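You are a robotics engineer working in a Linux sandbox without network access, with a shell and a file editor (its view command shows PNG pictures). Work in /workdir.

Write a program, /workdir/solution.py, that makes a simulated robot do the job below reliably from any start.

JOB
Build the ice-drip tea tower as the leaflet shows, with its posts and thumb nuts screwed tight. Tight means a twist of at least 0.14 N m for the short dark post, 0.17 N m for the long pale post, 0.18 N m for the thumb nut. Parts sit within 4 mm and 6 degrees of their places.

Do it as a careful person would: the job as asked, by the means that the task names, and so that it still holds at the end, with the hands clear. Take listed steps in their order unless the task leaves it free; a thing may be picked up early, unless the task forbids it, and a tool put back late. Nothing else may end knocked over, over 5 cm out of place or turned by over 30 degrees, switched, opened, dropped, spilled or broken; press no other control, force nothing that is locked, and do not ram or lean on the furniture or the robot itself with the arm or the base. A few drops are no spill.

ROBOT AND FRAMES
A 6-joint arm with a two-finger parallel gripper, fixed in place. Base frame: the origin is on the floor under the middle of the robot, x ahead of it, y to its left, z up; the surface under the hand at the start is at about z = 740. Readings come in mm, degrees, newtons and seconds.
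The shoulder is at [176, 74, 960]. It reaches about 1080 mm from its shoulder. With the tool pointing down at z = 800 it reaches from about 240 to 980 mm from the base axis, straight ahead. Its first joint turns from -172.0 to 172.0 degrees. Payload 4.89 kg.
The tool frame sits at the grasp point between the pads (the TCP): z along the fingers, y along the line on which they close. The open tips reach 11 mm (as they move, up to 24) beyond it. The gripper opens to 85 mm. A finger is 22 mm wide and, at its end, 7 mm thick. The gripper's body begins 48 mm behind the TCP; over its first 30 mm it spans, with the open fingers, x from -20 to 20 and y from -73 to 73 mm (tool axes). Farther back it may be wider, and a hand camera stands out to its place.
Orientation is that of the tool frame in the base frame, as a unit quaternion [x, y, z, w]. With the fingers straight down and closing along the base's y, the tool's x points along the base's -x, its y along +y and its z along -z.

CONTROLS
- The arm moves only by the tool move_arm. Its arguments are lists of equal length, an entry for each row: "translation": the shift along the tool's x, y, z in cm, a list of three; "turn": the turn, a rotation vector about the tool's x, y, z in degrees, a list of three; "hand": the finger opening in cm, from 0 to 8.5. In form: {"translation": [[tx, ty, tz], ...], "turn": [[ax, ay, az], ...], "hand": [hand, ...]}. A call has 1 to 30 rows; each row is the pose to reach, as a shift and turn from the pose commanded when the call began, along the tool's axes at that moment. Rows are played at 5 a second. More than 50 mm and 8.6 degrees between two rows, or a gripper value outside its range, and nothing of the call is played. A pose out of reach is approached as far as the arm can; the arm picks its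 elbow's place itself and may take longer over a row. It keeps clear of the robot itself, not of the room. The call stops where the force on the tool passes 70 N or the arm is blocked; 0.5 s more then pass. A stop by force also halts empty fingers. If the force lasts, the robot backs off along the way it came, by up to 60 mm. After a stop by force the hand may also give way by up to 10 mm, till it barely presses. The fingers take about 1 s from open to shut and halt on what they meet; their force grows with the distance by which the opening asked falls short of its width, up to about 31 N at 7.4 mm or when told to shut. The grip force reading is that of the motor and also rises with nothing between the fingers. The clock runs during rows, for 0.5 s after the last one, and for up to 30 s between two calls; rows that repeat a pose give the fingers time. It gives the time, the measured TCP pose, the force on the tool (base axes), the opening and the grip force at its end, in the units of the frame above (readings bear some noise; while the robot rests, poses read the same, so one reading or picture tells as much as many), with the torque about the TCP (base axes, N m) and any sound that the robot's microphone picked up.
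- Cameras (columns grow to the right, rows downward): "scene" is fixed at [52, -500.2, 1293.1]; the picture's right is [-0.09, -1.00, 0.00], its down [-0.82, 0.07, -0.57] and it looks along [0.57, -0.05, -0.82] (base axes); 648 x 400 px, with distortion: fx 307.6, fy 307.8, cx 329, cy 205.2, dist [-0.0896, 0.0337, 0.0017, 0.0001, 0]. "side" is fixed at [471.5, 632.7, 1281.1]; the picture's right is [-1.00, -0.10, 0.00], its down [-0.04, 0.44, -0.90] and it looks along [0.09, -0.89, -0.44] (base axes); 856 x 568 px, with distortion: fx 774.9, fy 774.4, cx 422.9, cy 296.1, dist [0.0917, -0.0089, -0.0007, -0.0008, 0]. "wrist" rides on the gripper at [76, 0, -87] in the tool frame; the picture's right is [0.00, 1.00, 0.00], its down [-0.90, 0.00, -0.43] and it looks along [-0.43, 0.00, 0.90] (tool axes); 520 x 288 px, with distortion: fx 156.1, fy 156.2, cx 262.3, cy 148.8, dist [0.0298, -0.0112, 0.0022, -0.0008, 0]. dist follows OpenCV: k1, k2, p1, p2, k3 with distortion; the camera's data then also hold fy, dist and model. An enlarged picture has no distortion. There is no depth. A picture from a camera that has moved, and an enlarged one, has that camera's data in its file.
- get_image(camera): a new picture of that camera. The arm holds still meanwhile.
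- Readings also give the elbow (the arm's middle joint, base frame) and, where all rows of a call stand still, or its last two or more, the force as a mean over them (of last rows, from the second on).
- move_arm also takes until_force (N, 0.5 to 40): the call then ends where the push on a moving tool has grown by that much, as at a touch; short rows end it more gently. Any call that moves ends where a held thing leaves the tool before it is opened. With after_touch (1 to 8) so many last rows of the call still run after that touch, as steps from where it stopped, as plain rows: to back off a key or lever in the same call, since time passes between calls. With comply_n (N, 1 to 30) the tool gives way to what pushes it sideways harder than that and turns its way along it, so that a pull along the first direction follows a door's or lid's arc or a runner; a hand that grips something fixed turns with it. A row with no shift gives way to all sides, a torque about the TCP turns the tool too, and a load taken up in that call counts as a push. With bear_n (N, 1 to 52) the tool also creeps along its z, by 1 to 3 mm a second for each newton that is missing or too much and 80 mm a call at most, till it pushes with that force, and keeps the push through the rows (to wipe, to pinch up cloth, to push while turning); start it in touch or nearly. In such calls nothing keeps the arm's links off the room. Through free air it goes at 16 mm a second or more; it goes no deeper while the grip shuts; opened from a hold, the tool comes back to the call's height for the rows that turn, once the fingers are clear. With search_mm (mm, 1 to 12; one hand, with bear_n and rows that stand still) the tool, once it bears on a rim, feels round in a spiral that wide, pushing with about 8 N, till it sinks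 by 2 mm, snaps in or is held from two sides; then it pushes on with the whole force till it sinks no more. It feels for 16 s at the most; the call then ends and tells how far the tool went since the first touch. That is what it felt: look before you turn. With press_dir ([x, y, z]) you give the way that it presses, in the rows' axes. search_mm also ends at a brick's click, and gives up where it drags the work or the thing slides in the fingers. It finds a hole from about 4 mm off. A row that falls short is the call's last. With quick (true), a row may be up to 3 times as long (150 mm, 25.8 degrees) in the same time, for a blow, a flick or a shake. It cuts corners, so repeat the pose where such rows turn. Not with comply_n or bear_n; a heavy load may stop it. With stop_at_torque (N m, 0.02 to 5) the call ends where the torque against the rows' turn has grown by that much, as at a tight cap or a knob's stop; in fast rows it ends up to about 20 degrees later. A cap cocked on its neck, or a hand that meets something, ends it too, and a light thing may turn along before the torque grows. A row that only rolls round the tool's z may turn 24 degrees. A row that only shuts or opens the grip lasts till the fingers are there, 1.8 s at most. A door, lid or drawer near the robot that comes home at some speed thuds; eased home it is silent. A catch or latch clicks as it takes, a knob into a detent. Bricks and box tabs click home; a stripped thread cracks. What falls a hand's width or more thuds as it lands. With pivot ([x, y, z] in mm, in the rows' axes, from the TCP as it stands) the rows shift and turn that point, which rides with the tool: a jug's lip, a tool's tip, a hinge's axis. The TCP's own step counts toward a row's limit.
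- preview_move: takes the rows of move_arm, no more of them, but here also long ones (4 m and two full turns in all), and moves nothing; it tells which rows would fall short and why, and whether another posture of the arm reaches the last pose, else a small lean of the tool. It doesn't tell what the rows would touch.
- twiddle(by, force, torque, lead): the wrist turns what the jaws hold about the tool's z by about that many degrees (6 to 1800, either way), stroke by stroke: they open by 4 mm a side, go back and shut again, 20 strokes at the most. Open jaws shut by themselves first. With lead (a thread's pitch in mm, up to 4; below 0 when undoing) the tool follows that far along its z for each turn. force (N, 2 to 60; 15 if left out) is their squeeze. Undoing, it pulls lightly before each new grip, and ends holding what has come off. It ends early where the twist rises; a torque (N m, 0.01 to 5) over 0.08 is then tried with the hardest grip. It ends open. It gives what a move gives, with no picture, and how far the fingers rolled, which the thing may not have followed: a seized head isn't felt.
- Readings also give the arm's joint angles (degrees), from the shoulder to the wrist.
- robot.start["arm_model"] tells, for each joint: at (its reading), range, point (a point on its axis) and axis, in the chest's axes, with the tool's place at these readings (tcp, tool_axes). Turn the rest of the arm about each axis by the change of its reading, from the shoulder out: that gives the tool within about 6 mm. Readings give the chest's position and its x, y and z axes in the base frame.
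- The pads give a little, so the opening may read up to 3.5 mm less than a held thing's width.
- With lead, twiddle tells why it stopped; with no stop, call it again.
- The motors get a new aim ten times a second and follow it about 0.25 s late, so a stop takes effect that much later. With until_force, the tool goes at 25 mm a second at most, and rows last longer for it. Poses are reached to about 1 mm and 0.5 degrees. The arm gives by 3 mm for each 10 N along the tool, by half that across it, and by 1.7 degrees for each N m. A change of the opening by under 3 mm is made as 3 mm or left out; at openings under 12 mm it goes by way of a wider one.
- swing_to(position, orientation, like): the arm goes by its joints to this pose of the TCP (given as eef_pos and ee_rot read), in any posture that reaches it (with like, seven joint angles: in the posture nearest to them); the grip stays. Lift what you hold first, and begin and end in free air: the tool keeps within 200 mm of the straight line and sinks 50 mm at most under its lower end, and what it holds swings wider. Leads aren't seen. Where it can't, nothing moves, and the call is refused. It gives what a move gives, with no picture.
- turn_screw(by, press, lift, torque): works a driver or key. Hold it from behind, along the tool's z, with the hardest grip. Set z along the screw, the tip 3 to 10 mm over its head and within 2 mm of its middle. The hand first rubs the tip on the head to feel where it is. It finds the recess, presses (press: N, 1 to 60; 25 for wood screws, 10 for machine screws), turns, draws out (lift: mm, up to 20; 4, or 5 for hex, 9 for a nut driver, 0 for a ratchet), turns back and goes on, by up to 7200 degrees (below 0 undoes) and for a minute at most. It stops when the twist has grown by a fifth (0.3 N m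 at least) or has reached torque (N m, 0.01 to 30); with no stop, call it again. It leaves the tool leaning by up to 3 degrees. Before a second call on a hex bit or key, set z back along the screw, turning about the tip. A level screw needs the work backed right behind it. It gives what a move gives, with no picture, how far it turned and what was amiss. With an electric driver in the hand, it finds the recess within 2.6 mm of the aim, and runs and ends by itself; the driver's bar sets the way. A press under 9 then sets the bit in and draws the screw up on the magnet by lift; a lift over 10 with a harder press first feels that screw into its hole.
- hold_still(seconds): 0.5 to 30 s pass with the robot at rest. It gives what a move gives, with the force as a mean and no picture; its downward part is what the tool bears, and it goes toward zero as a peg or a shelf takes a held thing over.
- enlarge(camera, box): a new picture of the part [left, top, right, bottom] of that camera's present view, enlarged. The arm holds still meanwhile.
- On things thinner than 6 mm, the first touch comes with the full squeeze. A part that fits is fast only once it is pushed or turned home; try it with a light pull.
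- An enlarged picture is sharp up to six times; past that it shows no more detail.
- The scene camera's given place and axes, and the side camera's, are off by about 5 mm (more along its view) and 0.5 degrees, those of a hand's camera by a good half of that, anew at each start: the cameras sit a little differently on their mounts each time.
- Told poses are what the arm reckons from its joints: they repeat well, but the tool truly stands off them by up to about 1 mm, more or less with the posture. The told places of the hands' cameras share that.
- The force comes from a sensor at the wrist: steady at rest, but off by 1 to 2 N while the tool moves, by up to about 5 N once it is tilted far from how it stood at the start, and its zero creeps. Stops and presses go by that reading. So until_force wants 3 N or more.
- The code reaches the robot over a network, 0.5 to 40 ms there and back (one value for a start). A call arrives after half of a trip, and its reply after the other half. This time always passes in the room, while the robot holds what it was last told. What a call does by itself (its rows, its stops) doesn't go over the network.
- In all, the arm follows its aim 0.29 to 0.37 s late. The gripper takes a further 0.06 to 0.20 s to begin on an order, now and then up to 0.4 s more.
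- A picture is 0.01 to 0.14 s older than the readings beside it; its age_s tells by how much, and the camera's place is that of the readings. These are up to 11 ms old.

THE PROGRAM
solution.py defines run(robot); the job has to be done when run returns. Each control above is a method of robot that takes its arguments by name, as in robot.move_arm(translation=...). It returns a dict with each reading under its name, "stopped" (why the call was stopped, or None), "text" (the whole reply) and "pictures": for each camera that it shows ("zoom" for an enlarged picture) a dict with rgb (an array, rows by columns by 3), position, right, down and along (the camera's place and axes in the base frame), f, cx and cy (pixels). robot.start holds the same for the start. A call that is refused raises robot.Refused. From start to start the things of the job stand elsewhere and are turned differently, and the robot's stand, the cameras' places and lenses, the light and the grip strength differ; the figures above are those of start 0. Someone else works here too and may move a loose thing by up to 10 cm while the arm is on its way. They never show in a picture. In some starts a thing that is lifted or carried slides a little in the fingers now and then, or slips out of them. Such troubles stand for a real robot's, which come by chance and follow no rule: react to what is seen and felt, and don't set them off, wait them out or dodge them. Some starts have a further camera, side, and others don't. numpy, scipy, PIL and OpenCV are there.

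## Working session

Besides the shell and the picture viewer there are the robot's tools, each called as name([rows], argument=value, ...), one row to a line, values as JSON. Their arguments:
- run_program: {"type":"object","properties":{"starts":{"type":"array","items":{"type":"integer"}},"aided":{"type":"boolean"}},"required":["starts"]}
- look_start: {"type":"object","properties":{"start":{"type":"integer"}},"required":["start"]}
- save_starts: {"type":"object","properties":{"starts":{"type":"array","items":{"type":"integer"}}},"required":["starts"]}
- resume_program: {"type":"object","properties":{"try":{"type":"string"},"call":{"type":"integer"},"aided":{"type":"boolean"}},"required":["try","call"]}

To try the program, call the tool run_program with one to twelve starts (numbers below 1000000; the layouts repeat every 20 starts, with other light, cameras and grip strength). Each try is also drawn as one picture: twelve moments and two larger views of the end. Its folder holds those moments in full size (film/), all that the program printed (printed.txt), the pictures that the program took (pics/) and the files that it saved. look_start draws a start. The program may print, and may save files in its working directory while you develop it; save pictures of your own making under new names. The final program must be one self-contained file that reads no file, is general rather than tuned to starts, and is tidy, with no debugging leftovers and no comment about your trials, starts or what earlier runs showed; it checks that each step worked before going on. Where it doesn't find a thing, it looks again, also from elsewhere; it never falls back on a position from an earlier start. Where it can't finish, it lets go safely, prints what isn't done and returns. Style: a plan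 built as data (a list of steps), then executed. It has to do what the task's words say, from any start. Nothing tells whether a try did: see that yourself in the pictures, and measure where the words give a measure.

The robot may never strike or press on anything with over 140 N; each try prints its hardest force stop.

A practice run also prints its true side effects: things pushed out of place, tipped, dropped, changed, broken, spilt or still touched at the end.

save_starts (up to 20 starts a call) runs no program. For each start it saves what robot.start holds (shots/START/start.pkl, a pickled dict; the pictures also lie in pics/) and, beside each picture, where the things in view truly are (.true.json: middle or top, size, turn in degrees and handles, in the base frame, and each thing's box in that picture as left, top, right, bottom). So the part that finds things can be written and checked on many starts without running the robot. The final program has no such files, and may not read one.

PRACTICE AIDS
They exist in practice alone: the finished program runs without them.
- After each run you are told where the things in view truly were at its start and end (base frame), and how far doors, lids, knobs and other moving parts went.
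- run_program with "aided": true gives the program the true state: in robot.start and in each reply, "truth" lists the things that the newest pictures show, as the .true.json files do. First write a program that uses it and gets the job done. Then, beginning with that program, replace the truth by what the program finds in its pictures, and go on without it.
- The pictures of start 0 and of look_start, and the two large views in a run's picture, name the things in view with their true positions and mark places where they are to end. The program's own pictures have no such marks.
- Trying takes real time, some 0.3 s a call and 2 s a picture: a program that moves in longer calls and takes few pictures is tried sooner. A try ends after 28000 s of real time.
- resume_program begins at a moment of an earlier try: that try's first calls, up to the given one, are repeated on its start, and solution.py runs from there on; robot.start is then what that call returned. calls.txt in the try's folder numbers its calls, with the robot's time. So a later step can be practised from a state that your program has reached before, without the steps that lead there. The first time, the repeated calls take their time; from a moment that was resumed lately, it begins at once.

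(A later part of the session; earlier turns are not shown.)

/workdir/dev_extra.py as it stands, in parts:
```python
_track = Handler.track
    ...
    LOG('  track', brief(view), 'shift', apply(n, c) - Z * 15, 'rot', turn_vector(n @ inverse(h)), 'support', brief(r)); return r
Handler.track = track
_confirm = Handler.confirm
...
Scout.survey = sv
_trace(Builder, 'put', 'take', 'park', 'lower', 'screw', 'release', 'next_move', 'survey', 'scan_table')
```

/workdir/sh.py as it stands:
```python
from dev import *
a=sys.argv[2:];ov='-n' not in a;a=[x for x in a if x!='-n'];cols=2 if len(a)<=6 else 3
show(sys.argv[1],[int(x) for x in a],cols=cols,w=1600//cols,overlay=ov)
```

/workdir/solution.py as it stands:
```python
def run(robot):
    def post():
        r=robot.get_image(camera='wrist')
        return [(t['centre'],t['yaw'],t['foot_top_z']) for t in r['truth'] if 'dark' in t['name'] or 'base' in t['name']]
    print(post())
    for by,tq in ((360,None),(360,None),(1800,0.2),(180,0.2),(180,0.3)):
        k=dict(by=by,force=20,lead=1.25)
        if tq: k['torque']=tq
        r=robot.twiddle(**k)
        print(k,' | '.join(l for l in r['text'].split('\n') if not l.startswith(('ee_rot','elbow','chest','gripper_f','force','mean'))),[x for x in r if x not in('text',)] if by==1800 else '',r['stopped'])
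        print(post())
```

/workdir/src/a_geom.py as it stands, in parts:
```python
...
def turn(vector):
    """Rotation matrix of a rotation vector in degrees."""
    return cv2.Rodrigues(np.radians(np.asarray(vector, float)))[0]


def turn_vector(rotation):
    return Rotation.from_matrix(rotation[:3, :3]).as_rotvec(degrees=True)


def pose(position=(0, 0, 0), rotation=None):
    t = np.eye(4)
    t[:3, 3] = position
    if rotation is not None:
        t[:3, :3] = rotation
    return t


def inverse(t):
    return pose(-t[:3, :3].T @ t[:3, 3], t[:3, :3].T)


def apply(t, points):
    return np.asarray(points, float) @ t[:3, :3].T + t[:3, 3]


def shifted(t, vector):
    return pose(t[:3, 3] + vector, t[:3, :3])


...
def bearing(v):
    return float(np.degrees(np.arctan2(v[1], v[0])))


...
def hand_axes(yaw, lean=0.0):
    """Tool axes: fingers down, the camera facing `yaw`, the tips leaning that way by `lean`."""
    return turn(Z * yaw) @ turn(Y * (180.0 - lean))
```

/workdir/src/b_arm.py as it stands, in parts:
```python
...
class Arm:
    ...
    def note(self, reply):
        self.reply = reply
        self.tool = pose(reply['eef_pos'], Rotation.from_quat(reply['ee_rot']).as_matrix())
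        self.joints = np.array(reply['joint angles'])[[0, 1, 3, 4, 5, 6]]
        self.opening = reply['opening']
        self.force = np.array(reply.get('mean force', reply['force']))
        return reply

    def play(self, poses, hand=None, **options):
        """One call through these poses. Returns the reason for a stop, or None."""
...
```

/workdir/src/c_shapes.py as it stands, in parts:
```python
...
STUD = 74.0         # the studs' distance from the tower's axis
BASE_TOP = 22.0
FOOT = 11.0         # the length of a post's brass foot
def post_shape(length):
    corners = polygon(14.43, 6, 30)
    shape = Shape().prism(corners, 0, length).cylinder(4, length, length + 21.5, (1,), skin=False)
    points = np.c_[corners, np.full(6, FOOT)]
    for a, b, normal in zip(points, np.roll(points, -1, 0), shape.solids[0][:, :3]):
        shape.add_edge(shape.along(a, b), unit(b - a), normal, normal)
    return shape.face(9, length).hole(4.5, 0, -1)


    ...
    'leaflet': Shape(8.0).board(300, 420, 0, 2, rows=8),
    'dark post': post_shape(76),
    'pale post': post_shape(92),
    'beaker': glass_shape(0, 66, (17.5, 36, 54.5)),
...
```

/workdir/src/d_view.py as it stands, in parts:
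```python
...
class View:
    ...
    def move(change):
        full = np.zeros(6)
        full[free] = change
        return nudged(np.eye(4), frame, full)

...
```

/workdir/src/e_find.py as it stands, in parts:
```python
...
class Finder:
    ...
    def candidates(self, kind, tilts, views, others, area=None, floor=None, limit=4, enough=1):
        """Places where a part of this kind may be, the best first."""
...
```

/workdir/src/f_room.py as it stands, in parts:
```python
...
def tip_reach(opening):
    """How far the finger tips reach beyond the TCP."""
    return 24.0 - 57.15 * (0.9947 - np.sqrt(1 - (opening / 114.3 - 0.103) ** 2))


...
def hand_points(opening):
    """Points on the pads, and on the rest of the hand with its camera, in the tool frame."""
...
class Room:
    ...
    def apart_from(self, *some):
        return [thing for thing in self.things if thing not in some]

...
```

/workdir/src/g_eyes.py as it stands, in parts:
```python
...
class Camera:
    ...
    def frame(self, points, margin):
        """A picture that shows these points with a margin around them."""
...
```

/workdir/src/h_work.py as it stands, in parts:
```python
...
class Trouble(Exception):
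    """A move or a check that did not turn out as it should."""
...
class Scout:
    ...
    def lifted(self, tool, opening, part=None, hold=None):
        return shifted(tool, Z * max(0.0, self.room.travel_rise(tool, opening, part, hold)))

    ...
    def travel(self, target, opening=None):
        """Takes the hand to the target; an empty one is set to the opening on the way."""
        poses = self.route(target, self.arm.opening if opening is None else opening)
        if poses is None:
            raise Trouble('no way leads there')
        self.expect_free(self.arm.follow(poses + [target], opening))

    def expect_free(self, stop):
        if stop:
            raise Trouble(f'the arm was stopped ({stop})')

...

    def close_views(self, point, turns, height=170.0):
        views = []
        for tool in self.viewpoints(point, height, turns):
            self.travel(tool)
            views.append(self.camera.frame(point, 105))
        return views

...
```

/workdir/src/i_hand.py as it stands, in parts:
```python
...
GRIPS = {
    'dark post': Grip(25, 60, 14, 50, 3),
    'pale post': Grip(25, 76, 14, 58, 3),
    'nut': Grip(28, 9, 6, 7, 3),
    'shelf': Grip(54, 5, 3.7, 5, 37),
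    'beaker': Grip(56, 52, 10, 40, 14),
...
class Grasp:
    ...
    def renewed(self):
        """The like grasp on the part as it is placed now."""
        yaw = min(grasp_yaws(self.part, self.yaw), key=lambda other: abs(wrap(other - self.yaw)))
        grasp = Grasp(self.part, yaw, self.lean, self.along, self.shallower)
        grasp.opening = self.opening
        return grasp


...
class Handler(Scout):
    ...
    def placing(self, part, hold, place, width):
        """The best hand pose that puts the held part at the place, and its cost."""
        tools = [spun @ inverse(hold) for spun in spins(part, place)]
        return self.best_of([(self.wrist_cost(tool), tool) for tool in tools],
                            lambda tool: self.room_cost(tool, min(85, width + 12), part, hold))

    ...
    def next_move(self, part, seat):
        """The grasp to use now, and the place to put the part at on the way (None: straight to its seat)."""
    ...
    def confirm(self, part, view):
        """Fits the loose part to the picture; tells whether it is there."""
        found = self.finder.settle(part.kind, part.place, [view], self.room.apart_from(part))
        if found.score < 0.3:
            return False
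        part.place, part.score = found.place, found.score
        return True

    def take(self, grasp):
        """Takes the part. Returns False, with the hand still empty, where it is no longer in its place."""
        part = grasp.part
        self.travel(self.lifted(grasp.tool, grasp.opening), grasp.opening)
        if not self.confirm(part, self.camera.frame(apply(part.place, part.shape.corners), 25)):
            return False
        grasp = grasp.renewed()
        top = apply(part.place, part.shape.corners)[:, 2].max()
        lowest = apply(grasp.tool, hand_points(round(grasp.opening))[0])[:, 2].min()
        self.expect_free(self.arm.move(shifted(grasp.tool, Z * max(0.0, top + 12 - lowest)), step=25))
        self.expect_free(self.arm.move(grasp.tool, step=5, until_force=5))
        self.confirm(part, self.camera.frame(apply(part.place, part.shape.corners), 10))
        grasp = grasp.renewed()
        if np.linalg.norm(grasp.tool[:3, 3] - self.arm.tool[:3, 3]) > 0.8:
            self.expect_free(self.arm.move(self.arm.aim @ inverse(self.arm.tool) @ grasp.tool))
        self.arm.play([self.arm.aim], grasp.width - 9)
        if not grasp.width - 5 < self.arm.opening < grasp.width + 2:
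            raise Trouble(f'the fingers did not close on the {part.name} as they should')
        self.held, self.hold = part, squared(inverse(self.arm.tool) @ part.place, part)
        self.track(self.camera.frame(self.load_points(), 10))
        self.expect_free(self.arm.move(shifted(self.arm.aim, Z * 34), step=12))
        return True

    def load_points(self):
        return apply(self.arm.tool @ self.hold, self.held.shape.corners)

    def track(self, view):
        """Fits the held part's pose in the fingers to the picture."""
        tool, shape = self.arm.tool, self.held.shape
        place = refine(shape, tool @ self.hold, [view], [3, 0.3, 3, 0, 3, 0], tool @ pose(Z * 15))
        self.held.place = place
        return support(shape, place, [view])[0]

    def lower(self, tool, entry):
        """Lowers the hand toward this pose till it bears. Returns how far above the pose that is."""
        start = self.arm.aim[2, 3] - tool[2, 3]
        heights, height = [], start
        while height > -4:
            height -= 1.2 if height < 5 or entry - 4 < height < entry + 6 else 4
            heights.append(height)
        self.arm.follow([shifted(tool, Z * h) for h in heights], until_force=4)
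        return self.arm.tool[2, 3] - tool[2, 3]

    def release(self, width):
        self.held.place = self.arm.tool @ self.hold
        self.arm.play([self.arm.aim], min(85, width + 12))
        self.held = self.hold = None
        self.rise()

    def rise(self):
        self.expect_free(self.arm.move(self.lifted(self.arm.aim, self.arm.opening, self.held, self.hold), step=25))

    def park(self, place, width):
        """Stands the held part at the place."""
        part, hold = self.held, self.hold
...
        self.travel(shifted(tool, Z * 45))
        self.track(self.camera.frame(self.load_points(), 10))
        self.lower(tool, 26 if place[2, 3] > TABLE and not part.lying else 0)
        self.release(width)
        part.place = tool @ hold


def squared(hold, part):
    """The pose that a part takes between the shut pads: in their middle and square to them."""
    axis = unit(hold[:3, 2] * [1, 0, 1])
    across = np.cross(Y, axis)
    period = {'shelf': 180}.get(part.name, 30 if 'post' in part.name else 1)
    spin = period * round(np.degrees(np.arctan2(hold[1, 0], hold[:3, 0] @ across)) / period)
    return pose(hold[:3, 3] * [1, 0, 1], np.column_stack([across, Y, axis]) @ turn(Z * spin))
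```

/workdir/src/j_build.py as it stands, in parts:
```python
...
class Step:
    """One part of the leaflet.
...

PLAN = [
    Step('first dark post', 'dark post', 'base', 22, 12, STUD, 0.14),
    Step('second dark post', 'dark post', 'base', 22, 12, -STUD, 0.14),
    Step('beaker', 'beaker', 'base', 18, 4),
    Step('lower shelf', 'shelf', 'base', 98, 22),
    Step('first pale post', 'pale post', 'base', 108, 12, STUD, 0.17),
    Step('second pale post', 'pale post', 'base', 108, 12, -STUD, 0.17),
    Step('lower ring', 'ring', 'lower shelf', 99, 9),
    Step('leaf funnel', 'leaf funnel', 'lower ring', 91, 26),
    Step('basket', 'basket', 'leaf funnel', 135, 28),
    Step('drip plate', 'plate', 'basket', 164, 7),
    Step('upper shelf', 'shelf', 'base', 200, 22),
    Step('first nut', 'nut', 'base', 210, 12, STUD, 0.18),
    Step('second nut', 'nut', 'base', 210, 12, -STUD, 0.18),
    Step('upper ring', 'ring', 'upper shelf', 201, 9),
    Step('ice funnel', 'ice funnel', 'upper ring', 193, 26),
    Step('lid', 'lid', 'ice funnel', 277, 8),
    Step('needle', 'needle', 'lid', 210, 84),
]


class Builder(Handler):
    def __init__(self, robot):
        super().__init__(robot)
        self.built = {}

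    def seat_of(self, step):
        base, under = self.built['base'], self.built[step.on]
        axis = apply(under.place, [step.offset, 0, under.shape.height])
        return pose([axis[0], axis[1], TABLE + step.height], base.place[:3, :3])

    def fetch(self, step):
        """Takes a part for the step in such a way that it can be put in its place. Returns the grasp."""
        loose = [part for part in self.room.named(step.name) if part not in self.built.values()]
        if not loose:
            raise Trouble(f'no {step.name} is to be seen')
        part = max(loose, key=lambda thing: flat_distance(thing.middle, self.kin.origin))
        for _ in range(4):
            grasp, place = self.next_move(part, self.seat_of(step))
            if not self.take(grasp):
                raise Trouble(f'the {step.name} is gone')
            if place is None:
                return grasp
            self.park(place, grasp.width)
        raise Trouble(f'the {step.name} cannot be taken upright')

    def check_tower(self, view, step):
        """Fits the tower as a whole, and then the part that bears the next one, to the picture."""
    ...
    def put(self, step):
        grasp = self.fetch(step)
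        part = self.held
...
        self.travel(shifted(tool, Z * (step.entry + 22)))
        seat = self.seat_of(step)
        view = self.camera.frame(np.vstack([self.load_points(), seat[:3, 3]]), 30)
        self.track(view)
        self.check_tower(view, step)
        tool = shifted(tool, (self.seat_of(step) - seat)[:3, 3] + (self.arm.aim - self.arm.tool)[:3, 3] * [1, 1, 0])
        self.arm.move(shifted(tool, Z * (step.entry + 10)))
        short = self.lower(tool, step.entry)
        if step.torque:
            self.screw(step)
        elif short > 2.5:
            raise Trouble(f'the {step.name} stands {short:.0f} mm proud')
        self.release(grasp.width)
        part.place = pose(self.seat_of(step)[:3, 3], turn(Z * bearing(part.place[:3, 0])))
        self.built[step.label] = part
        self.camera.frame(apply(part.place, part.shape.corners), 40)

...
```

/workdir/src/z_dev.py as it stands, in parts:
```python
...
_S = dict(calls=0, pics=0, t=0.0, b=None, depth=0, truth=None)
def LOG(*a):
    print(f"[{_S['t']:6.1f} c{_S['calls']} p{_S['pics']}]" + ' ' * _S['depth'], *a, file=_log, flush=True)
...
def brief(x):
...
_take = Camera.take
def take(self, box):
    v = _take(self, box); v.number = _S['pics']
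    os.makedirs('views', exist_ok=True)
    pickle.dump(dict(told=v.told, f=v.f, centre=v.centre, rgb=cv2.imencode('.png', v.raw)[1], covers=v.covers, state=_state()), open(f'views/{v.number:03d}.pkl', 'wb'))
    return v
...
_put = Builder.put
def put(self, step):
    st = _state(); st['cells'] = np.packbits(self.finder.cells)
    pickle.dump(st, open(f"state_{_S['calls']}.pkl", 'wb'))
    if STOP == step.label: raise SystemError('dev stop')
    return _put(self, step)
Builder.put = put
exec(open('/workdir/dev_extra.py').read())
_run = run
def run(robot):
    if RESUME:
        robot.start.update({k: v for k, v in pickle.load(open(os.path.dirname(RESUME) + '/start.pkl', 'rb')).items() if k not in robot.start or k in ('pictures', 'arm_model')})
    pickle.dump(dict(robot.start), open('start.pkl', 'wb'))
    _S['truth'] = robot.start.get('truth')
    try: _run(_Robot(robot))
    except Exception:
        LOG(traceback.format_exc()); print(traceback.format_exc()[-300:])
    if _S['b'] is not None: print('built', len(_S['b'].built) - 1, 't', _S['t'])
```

```bash
cd /workdir
python3 - <<'E'
s=open('src/c_shapes.py').read()
s=s.replace("BASE_TOP = 22.0","BASE_TOP = 24.0").replace("length + 21.5","length + 19.5").replace("post_shape(76)","post_shape(78)").replace("post_shape(92)","post_shape(94)")
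open('src/c_shapes.py','w').write(s)
s=open('src/j_build.py').read()
a=s.index("PLAN = [");b=s.index("class Builder")
s=s[:a]+'''PLAN = [
    Step('first dark post', 'dark post', 'base', 24, 10, STUD, 0.14),
    Step('second dark post', 'dark post', 'base', 24, 10, -STUD, 0.14),
    Step('beaker', 'beaker', 'base', 20, 4),
    Step('lower shelf', 'shelf', 'base', 102, 20),
    Step('first pale post', 'pale post', 'base', 112, 10, STUD, 0.17),
    Step('second pale post', 'pale post', 'base', 112, 10, -STUD, 0.17),
    Step('lower ring', 'ring', 'lower shelf', 103, 9),
    Step('leaf funnel', 'leaf funnel', 'lower ring', 95, 26),
    Step('basket', 'basket', 'leaf funnel', 139, 28),
    Step('drip plate', 'plate', 'basket', 168, 7),
    Step('upper shelf', 'shelf', 'base', 206, 20),
    Step('first nut', 'nut', 'base', 216, 10, STUD, 0.18),
    Step('second nut', 'nut', 'base', 216, 10, -STUD, 0.18),
    Step('upper ring', 'ring', 'upper shelf', 207, 9),
    Step('ice funnel', 'ice funnel', 'upper ring', 199, 26),
    Step('lid', 'lid', 'ice funnel', 283, 8),
    Step('needle', 'needle', 'lid', 216, 84),
]


'''+s[b:]
s=s.replace('''        for _ in range(4):
            grasp, place = self.next_move(part, self.seat_of(step))
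            if not self.take(grasp):
                raise Trouble(f'the {step.name} is gone')
            if place is None:
                return grasp
            self.park(place, grasp.width)
''','''        for _ in range(6):
            grasp, place = self.next_move(part, self.seat_of(step))
            if not self.take(grasp):
                self.find_again(part)
            elif place is None:
                return grasp
            else:
                self.park(place, grasp.width)
''')
a=s.index("    def put(self");b=s.index("def run(")
s=s[:a]+'''    def put(self, step):
        grasp = self.fetch(step)
        part = self.held
        tool = self.placing(part, self.hold, self.seat_of(step), grasp.width)[0]
        spin = inverse(self.seat_of(step)) @ tool @ self.hold
        self.travel(shifted(tool, Z * (step.entry + 22)))
        view = self.camera.frame(np.vstack([self.load_points(), self.seat_of(step)[:3, 3]]), 30)
        self.track(view)
        self.check_tower(view, step)
        tool = self.seat_of(step) @ spin @ inverse(self.hold)
        self.arm.move(shifted(tool, Z * (step.entry + 10)))
        short = self.lower(tool, step.entry)
        if short > 7:
            raise Trouble(f'the {step.name} stands {short:.0f} mm proud')
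        self.camera.frame(self.load_points(), 15)
        if step.torque:
            self.screw(step, grasp, self.seat_of(step) @ spin)
        self.release(grasp.width)
        part.place = pose(self.seat_of(step)[:3, 3], turn(Z * bearing(part.place[:3, 0])))
        self.built[step.label] = part
        self.camera.frame(apply(part.place, part.shape.corners), 40)

    def screw(self, step, grasp, place):
        self.arm.play([self.arm.aim], grasp.width + 10)
        grip = GRIPS[step.name]
        height = grip.station + tip_reach(grip.width) - grip.depth + 2
        self.arm.move(pose(apply(place, Z * height), hand_axes(bearing(self.arm.aim[:3, 0]))))
        for _ in range(2):
            reply = self.arm.note(self.robot.twiddle(by=1440, force=20, torque=step.torque * 1.35, lead=1.25))
            self.arm.aim = self.arm.tool.copy()
            if reply['stopped']:
                break


'''+s[b:]
open('src/j_build.py','w').write(s)
s=open('src/i_hand.py').read()
a=s.index("    def take(self");b=s.index("    def load_points")
s=s[:a]+'''    def take(self, grasp):
        """Takes the part. Returns False, with the hand still empty, where it is no longer in its place."""
        part = grasp.part
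        self.travel(self.lifted(grasp.tool, grasp.opening), grasp.opening)
        top = apply(part.place, part.shape.corners)[:, 2].max()
        lowest = apply(grasp.tool, hand_points(round(grasp.opening))[0])[:, 2].min()
        for above in (max(0.0, top + 14 - lowest), 0.0):
            if not self.confirm(part, self.camera.frame(apply(part.place, part.shape.corners), 20)):
                return False
            grasp = grasp.renewed()
            if above:
                self.expect_free(self.arm.move(shifted(grasp.tool, Z * above), step=25))
            elif self.arm.move(grasp.tool, step=5, until_force=5):
                return False
        if not self.confirm(part, self.camera.frame(apply(part.place, part.shape.corners), 10)):
            return False
        grasp = grasp.renewed()
        if np.linalg.norm(grasp.tool[:3, 3] - self.arm.tool[:3, 3]) > 1.0:
            self.expect_free(self.arm.move(grasp.tool))
        self.arm.play([self.arm.aim], grasp.width - 9)
        if not grasp.width - 5 < self.arm.opening < grasp.width + 2:
            raise Trouble(f'the fingers did not close on the {part.name} as they should')
        self.held, self.hold = part, squared(inverse(self.arm.tool) @ part.place, part)
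        self.fitted = None
        self.track(self.camera.frame(self.load_points(), 10))
        self.expect_free(self.arm.move(shifted(self.arm.aim, Z * 34), step=12))
        return True

    def find_again(self, part):
        self.rise()
        others = self.room.apart_from(part)
        views = self.close_views(part.middle * [1, 1, 0] + Z * (TABLE + 20), (-50, 50), 230, 170)
        found = self.finder.candidates(part.kind, part.kind.tilts + part.kind.rare_tilts, views, others, (part.middle, 170))
        if not found or found[0].score < 0.33:
            raise Trouble(f'the {part.name} is not to be found')
        part.place, part.score = found[0].place, found[0].score

'''+s[b:]
s=s.replace('''        self.held.place = place
        return support''','''        fitted = inverse(tool) @ place
        if self.fitted is not None:
            self.hold = squared(fitted @ inverse(self.fitted) @ self.hold, self.held)
        self.fitted = fitted
        self.held.place = tool @ self.hold
        return support''')
s=s.replace("while height > -4:","while height > -8:")
s=s.replace('''        part, hold = self.held, self.hold
        tool = self.placing(part, self.hold, place, width)[0]
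        self.travel(shifted(tool, Z * 45))
        self.track(self.camera.frame(self.load_points(), 10))
''','''        part = self.held
        tool = self.placing(part, self.hold, place, width)[0]
        place = tool @ self.hold
        self.travel(shifted(tool, Z * 45))
        self.track(self.camera.frame(self.load_points(), 10))
        tool = place @ inverse(self.hold)
        self.arm.move(shifted(tool, Z * 38))
''').replace("part.place = tool @ hold","part.place = place")
open('src/i_hand.py','w').write(s)
s=open('src/h_work.py').read()
s=s.replace("def close_views(self, point, turns, height=170.0):","def close_views(self, point, turns, height=170.0, radius=105.0):").replace("self.camera.frame(point, 105)","self.camera.frame(point, radius)")
open('src/h_work.py','w').write(s)
s=open('dev_extra.py').read()
a=s.index("def track");b=s.index("Handler.track = track")
s=s[:a]+'''def true_of(part):
    c = [t for t in _S['truth'] or () if t['name'].endswith(part.name) and np.linalg.norm(t['centre'] - part.middle) < 25]
    return (f"TRUE d{(c[0]['centre'] - part.middle).round(1)} tilt{c[0]['tilt']}") if c else ''
def track(self, view):
    h = self.hold.copy(); r = _track(self, view); c = apply(inverse(h), Z * 15)
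    LOG('  track', brief(view), 'fit-hold', apply(self.fitted, c) - Z * 15, turn_vector(self.fitted @ inverse(h))[1].round(1), 'change', apply(self.hold, c) - Z * 15, turn_vector(self.hold @ inverse(h))[1].round(1), 'support', brief(r), true_of(self.held), f'own tilt{self.held.tilt:.1f}'); return r
'''+s[b:]
s=s.replace("'next_move'","'next_move', 'find_again'")
open('dev_extra.py','w').write(s)
E
./build.sh
```

```text
1719 solution.py
```

run_program(starts=[0,21,26,39], aided=true)

```text
start 0: the program ran to its end; ended at 242 s after 121 calls; force stops 0; side effects: it low1 is still touched; picture: runs/009_start0/film.png
truly, at the start (base frame, mm): tower base middle [480.0, -374.0, 757.0], turned 63.0 degrees; glass beaker middle [231.0, -487.0, 773.0], turned -45.0 degrees; tower shelf middle [694.0, -218.0, 757.0], turned -148.0 degrees; seat ring middle [484.0, -181.0, 749.0], turned -31.0 degrees; tower shelf middle [742.0, -295.0, 757.0], turned -148.0 degrees; seat ring middle [166.0, -682.0, 749.0], turned -154.0 degrees; leaf funnel middle [259.0, -655.0, 776.0], turned -16.0 degrees; leaf basket middle [647.0, -560.0, 758.0], turned -21.0 degrees; drip plate middle [124.0, -512.0, 748.0], turned 129.0 degrees; ice funnel middle [593.0, -725.0, 786.0], turned -69.0 degrees; funnel lid middle [317.0, -547.0, 748.0], turned -14.0 degrees; valve needle middle [323.0, -710.0, 796.0], turned -135.0 degrees; short dark post middle [852.0, -34.0, 752.0], turned -13.0 degrees; long pale post middle [564.0, -100.0, 797.0], turned -108.0 degrees; thumb nut middle [605.0, -177.0, 748.0], turned 138.0 degrees; short dark post middle [701.0, 18.0, 752.0], turned -177.0 degrees
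truly, at the end (base frame, mm): tower base middle [480.0, -374.0, 757.0], turned 63.0 degrees; glass beaker middle [231.0, -487.0, 773.0], turned -45.0 degrees; tower shelf middle [694.0, -218.0, 757.0], turned -148.0 degrees; seat ring middle [484.0, -181.0, 749.0], turned -31.0 degrees; tower shelf middle [742.0, -295.0, 757.0], turned -148.0 degrees; seat ring middle [166.0, -682.0, 749.0], turned -154.0 degrees; leaf funnel middle [259.0, -655.0, 776.0], turned -16.0 degrees; leaf basket middle [647.0, -560.0, 758.0], turned -21.0 degrees; drip plate middle [124.0, -512.0, 748.0], turned 129.0 degrees; ice funnel middle [593.0, -725.0, 786.0], turned -69.0 degrees; funnel lid middle [317.0, -547.0, 748.0], turned -14.0 degrees; valve needle middle [323.0, -710.0, 796.0], turned -135.0 degrees; short dark post middle [514.0, -307.0, 813.0], turned 108.0 degrees; long pale post middle [564.0, -100.0, 797.0], turned -108.0 degrees; thumb nut middle [605.0, -177.0, 748.0], turned 138.0 degrees; short dark post middle [445.0, -439.0, 823.0], turned -87.0 degrees
e 1644, in g
    try: r = f(self, *a, **k)
             ~^^^^^^^^^^^^^^^
  File "solution.py", line 1684, in put
    return _put(self, step)
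  File "solution.py", line 1573, in put
    raise Trouble(f'the {step.name} stands {short:.0f} mm proud')
<run_path>.Trouble: the dark post stands 10 mm proud

built 1 t 241.9

start 21: the program ran to its end; ended at 257 s after 106 calls; force stops 0; side effects: it low1 is still touched; picture: runs/009_start21/film.png
truly, at the start (base frame, mm): tower base middle [495.0, -450.0, 757.0], turned -124.0 degrees; glass beaker middle [158.0, -670.0, 773.0], turned -119.0 degrees; tower shelf middle [720.0, -293.0, 757.0], turned -122.0 degrees; seat ring middle [402.0, -370.0, 749.0], turned 139.0 degrees; tower shelf middle [796.0, -341.0, 757.0], turned -122.0 degrees; seat ring middle [625.0, -759.0, 749.0], turned 128.0 degrees; leaf funnel middle [623.0, -530.0, 776.0], turned 10.0 degrees; leaf basket middle [210.0, -916.0, 758.0], turned -164.0 degrees; drip plate middle [325.0, -585.0, 748.0], turned -126.0 degrees; ice funnel middle [556.0, -628.0, 786.0], turned -10.0 degrees; funnel lid middle [546.0, -852.0, 748.0], turned 132.0 degrees; valve needle middle [263.0, -819.0, 796.0], turned -136.0 degrees; short dark post middle [803.0, -70.0, 752.0], turned -142.0 degrees; long pale post middle [565.0, -300.0, 797.0], turned -121.0 degrees; thumb nut middle [525.0, -243.0, 748.0], turned 95.0 degrees; short dark post middle [641.0, -111.0, 752.0], turned 0.0 degrees
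truly, at the end (base frame, mm): tower base middle [494.0, -450.0, 757.0], turned -124.0 degrees; glass beaker middle [158.0, -670.0, 773.0], turned -119.0 degrees; tower shelf middle [720.0, -293.0, 757.0], turned -122.0 degrees; seat ring middle [402.0, -370.0, 749.0], turned 139.0 degrees; tower shelf middle [796.0, -341.0, 757.0], turned -122.0 degrees; seat ring middle [625.0, -759.0, 749.0], turned 128.0 degrees; leaf funnel middle [623.0, -530.0, 776.0], turned 10.0 degrees; leaf basket middle [210.0, -916.0, 758.0], turned -164.0 degrees; drip plate middle [325.0, -585.0, 748.0], turned -126.0 degrees; ice funnel middle [556.0, -628.0, 786.0], turned -10.0 degrees; funnel lid middle [546.0, -852.0, 748.0], turned 132.0 degrees; valve needle middle [263.0, -819.0, 796.0], turned -136.0 degrees; short dark post middle [536.0, -387.0, 813.0], turned 161.0 degrees; long pale post middle [565.0, -300.0, 797.0], turned -121.0 degrees; thumb nut middle [525.0, -243.0, 748.0], turned 95.0 degrees; short dark post middle [454.0, -511.0, 823.0], turned -93.0 degrees
e 1644, in g
    try: r = f(self, *a, **k)
             ~^^^^^^^^^^^^^^^
  File "solution.py", line 1684, in put
    return _put(self, step)
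  File "solution.py", line 1573, in put
    raise Trouble(f'the {step.name} stands {short:.0f} mm proud')
<run_path>.Trouble: the dark post stands 10 mm proud

built 1 t 257.1

start 26: the program ran to its end; ended at 90 s after 64 calls; force stops 0; side effects: it low0 is still touched; picture: runs/009_start26/film.png
truly, at the start (base frame, mm): tower base middle [596.0, -472.0, 757.0], turned -58.0 degrees; glass beaker middle [169.0, -798.0, 773.0], turned 21.0 degrees; tower shelf middle [712.0, -302.0, 757.0], turned -137.0 degrees; seat ring middle [437.0, -554.0, 749.0], turned 167.0 degrees; tower shelf middle [774.0, -368.0, 757.0], turned -137.0 degrees; seat ring middle [517.0, -595.0, 749.0], turned -131.0 degrees; leaf funnel middle [315.0, -606.0, 776.0], turned 112.0 degrees; leaf basket middle [93.0, -633.0, 758.0], turned -172.0 degrees; drip plate middle [228.0, -577.0, 748.0], turned -104.0 degrees; ice funnel middle [419.0, -899.0, 786.0], turned -82.0 degrees; funnel lid middle [581.0, -750.0, 748.0], turned 53.0 degrees; valve needle middle [308.0, -790.0, 796.0], turned -138.0 degrees; short dark post middle [495.0, -260.0, 752.0], turned -42.0 degrees; long pale post middle [550.0, -218.0, 797.0], turned -138.0 degrees; thumb nut middle [592.0, -160.0, 748.0], turned -34.0 degrees; short dark post middle [374.0, -374.0, 752.0], turned 60.0 degrees
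truly, at the end (base frame, mm): tower base middle [596.0, -472.0, 757.0], turned -58.0 degrees; glass beaker middle [169.0, -798.0, 773.0], turned 21.0 degrees; tower shelf middle [712.0, -302.0, 757.0], turned -137.0 degrees; seat ring middle [437.0, -554.0, 749.0], turned 167.0 degrees; tower shelf middle [774.0, -368.0, 757.0], turned -137.0 degrees; seat ring middle [517.0, -595.0, 749.0], turned -131.0 degrees; leaf funnel middle [315.0, -606.0, 776.0], turned 112.0 degrees; leaf basket middle [93.0, -633.0, 758.0], turned -172.0 degrees; drip plate middle [228.0, -577.0, 748.0], turned -104.0 degrees; ice funnel middle [419.0, -899.0, 786.0], turned -82.0 degrees; funnel lid middle [581.0, -750.0, 748.0], turned 53.0 degrees; valve needle middle [308.0, -790.0, 796.0], turned -138.0 degrees; short dark post middle [558.0, -408.0, 823.0], turned 92.0 degrees; long pale post middle [550.0, -218.0, 797.0], turned -138.0 degrees; thumb nut middle [592.0, -160.0, 748.0], turned -34.0 degrees; short dark post middle [374.0, -374.0, 752.0], turned 60.0 degrees
e 1644, in g
    try: r = f(self, *a, **k)
             ~^^^^^^^^^^^^^^^
  File "solution.py", line 1684, in put
    return _put(self, step)
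  File "solution.py", line 1573, in put
    raise Trouble(f'the {step.name} stands {short:.0f} mm proud')
<run_path>.Trouble: the dark post stands 10 mm proud

built 0 t 89.7

start 39: the program ran to its end; ended at 242 s after 109 calls; force stops 0; side effects: it low1 is still touched; picture: runs/009_start39/film.png
truly, at the start (base frame, mm): tower base middle [472.0, -366.0, 757.0], turned 58.0 degrees; glass beaker middle [430.0, -639.0, 773.0], turned 57.0 degrees; tower shelf middle [699.0, -163.0, 757.0], turned -143.0 degrees; seat ring middle [116.0, -424.0, 749.0], turned 41.0 degrees; tower shelf middle [752.0, -235.0, 757.0], turned -143.0 degrees; seat ring middle [241.0, -448.0, 749.0], turned 160.0 degrees; leaf funnel middle [659.0, -389.0, 776.0], turned 161.0 degrees; leaf basket middle [208.0, -524.0, 758.0], turned 128.0 degrees; drip plate middle [285.0, -313.0, 748.0], turned -26.0 degrees; ice funnel middle [45.0, -533.0, 786.0], turned 146.0 degrees; funnel lid middle [315.0, -750.0, 748.0], turned -166.0 degrees; valve needle middle [252.0, -639.0, 796.0], turned -135.0 degrees; short dark post middle [479.0, -118.0, 752.0], turned 179.0 degrees; long pale post middle [577.0, -32.0, 797.0], turned -172.0 degrees; thumb nut middle [392.0, -165.0, 748.0], turned 131.0 degrees; short dark post middle [368.0, -262.0, 752.0], turned -77.0 degrees
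truly, at the end (base frame, mm): tower base middle [469.0, -364.0, 757.0], turned 55.0 degrees; glass beaker middle [430.0, -639.0, 773.0], turned 57.0 degrees; tower shelf middle [699.0, -163.0, 757.0], turned -143.0 degrees; seat ring middle [116.0, -424.0, 749.0], turned 41.0 degrees; tower shelf middle [752.0, -235.0, 757.0], turned -143.0 degrees; seat ring middle [241.0, -448.0, 749.0], turned 160.0 degrees; leaf funnel middle [659.0, -389.0, 776.0], turned 161.0 degrees; leaf basket middle [208.0, -524.0, 758.0], turned 128.0 degrees; drip plate middle [285.0, -313.0, 748.0], turned -26.0 degrees; ice funnel middle [45.0, -533.0, 786.0], turned 146.0 degrees; funnel lid middle [315.0, -750.0, 748.0], turned -166.0 degrees; valve needle middle [252.0, -639.0, 796.0], turned -135.0 degrees; short dark post middle [511.0, -302.0, 813.0], turned -13.0 degrees; long pale post middle [577.0, -32.0, 797.0], turned -172.0 degrees; thumb nut middle [392.0, -165.0, 748.0], turned 131.0 degrees; short dark post middle [428.0, -426.0, 823.0], turned 146.0 degrees
e 1644, in g
    try: r = f(self, *a, **k)
             ~^^^^^^^^^^^^^^^
  File "solution.py", line 1684, in put
    return _put(self, step)
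  File "solution.py", line 1573, in put
    raise Trouble(f'the {step.name} stands {short:.0f} mm proud')
<run_path>.Trouble: the dark post stands 10 mm proud

built 1 t 241.9
```

```bash
cd /workdir && ls && wc -l src/*.py && cat build.sh
```

```text
__pycache__
all5.sh
build.sh
dev.py
dev_extra.py
exp_collect.py
meas.py
mont.py
pics
runs
sh.py
shots
solution.py
src
start0
t1.py
t10.py
t11.py
t12.py
t2.py
t3.py
t4.py
t5.py
t6.py
t7.py
t8.py
t9.py
tt.py
v
   75 src/a_geom.py
  127 src/b_arm.py
  194 src/c_shapes.py
  209 src/d_view.py
  295 src/e_find.py
  105 src/f_room.py
   49 src/g_eyes.py
  122 src/h_work.py
  306 src/i_hand.py
  117 src/j_build.py
   95 src/z_dev.py
 1694 total
#!/bin/bash
# build.sh [final] | build.sh [STOP label] [RESUME file]
cd /workdir
if [ "$1" = final ]; then cat src/[a-y]_*.py > solution.py
else (cat src/[a-y]_*.py; echo; echo "STOP = '$1'; RESUME = '$2'"; sed -e "/^exec(open('.workdir.dev_extra/{r dev_extra.py" -e 'd}' src/z_dev.py) > solution.py; fi
python3 -m py_compile solution.py && wc -l solution.py
```

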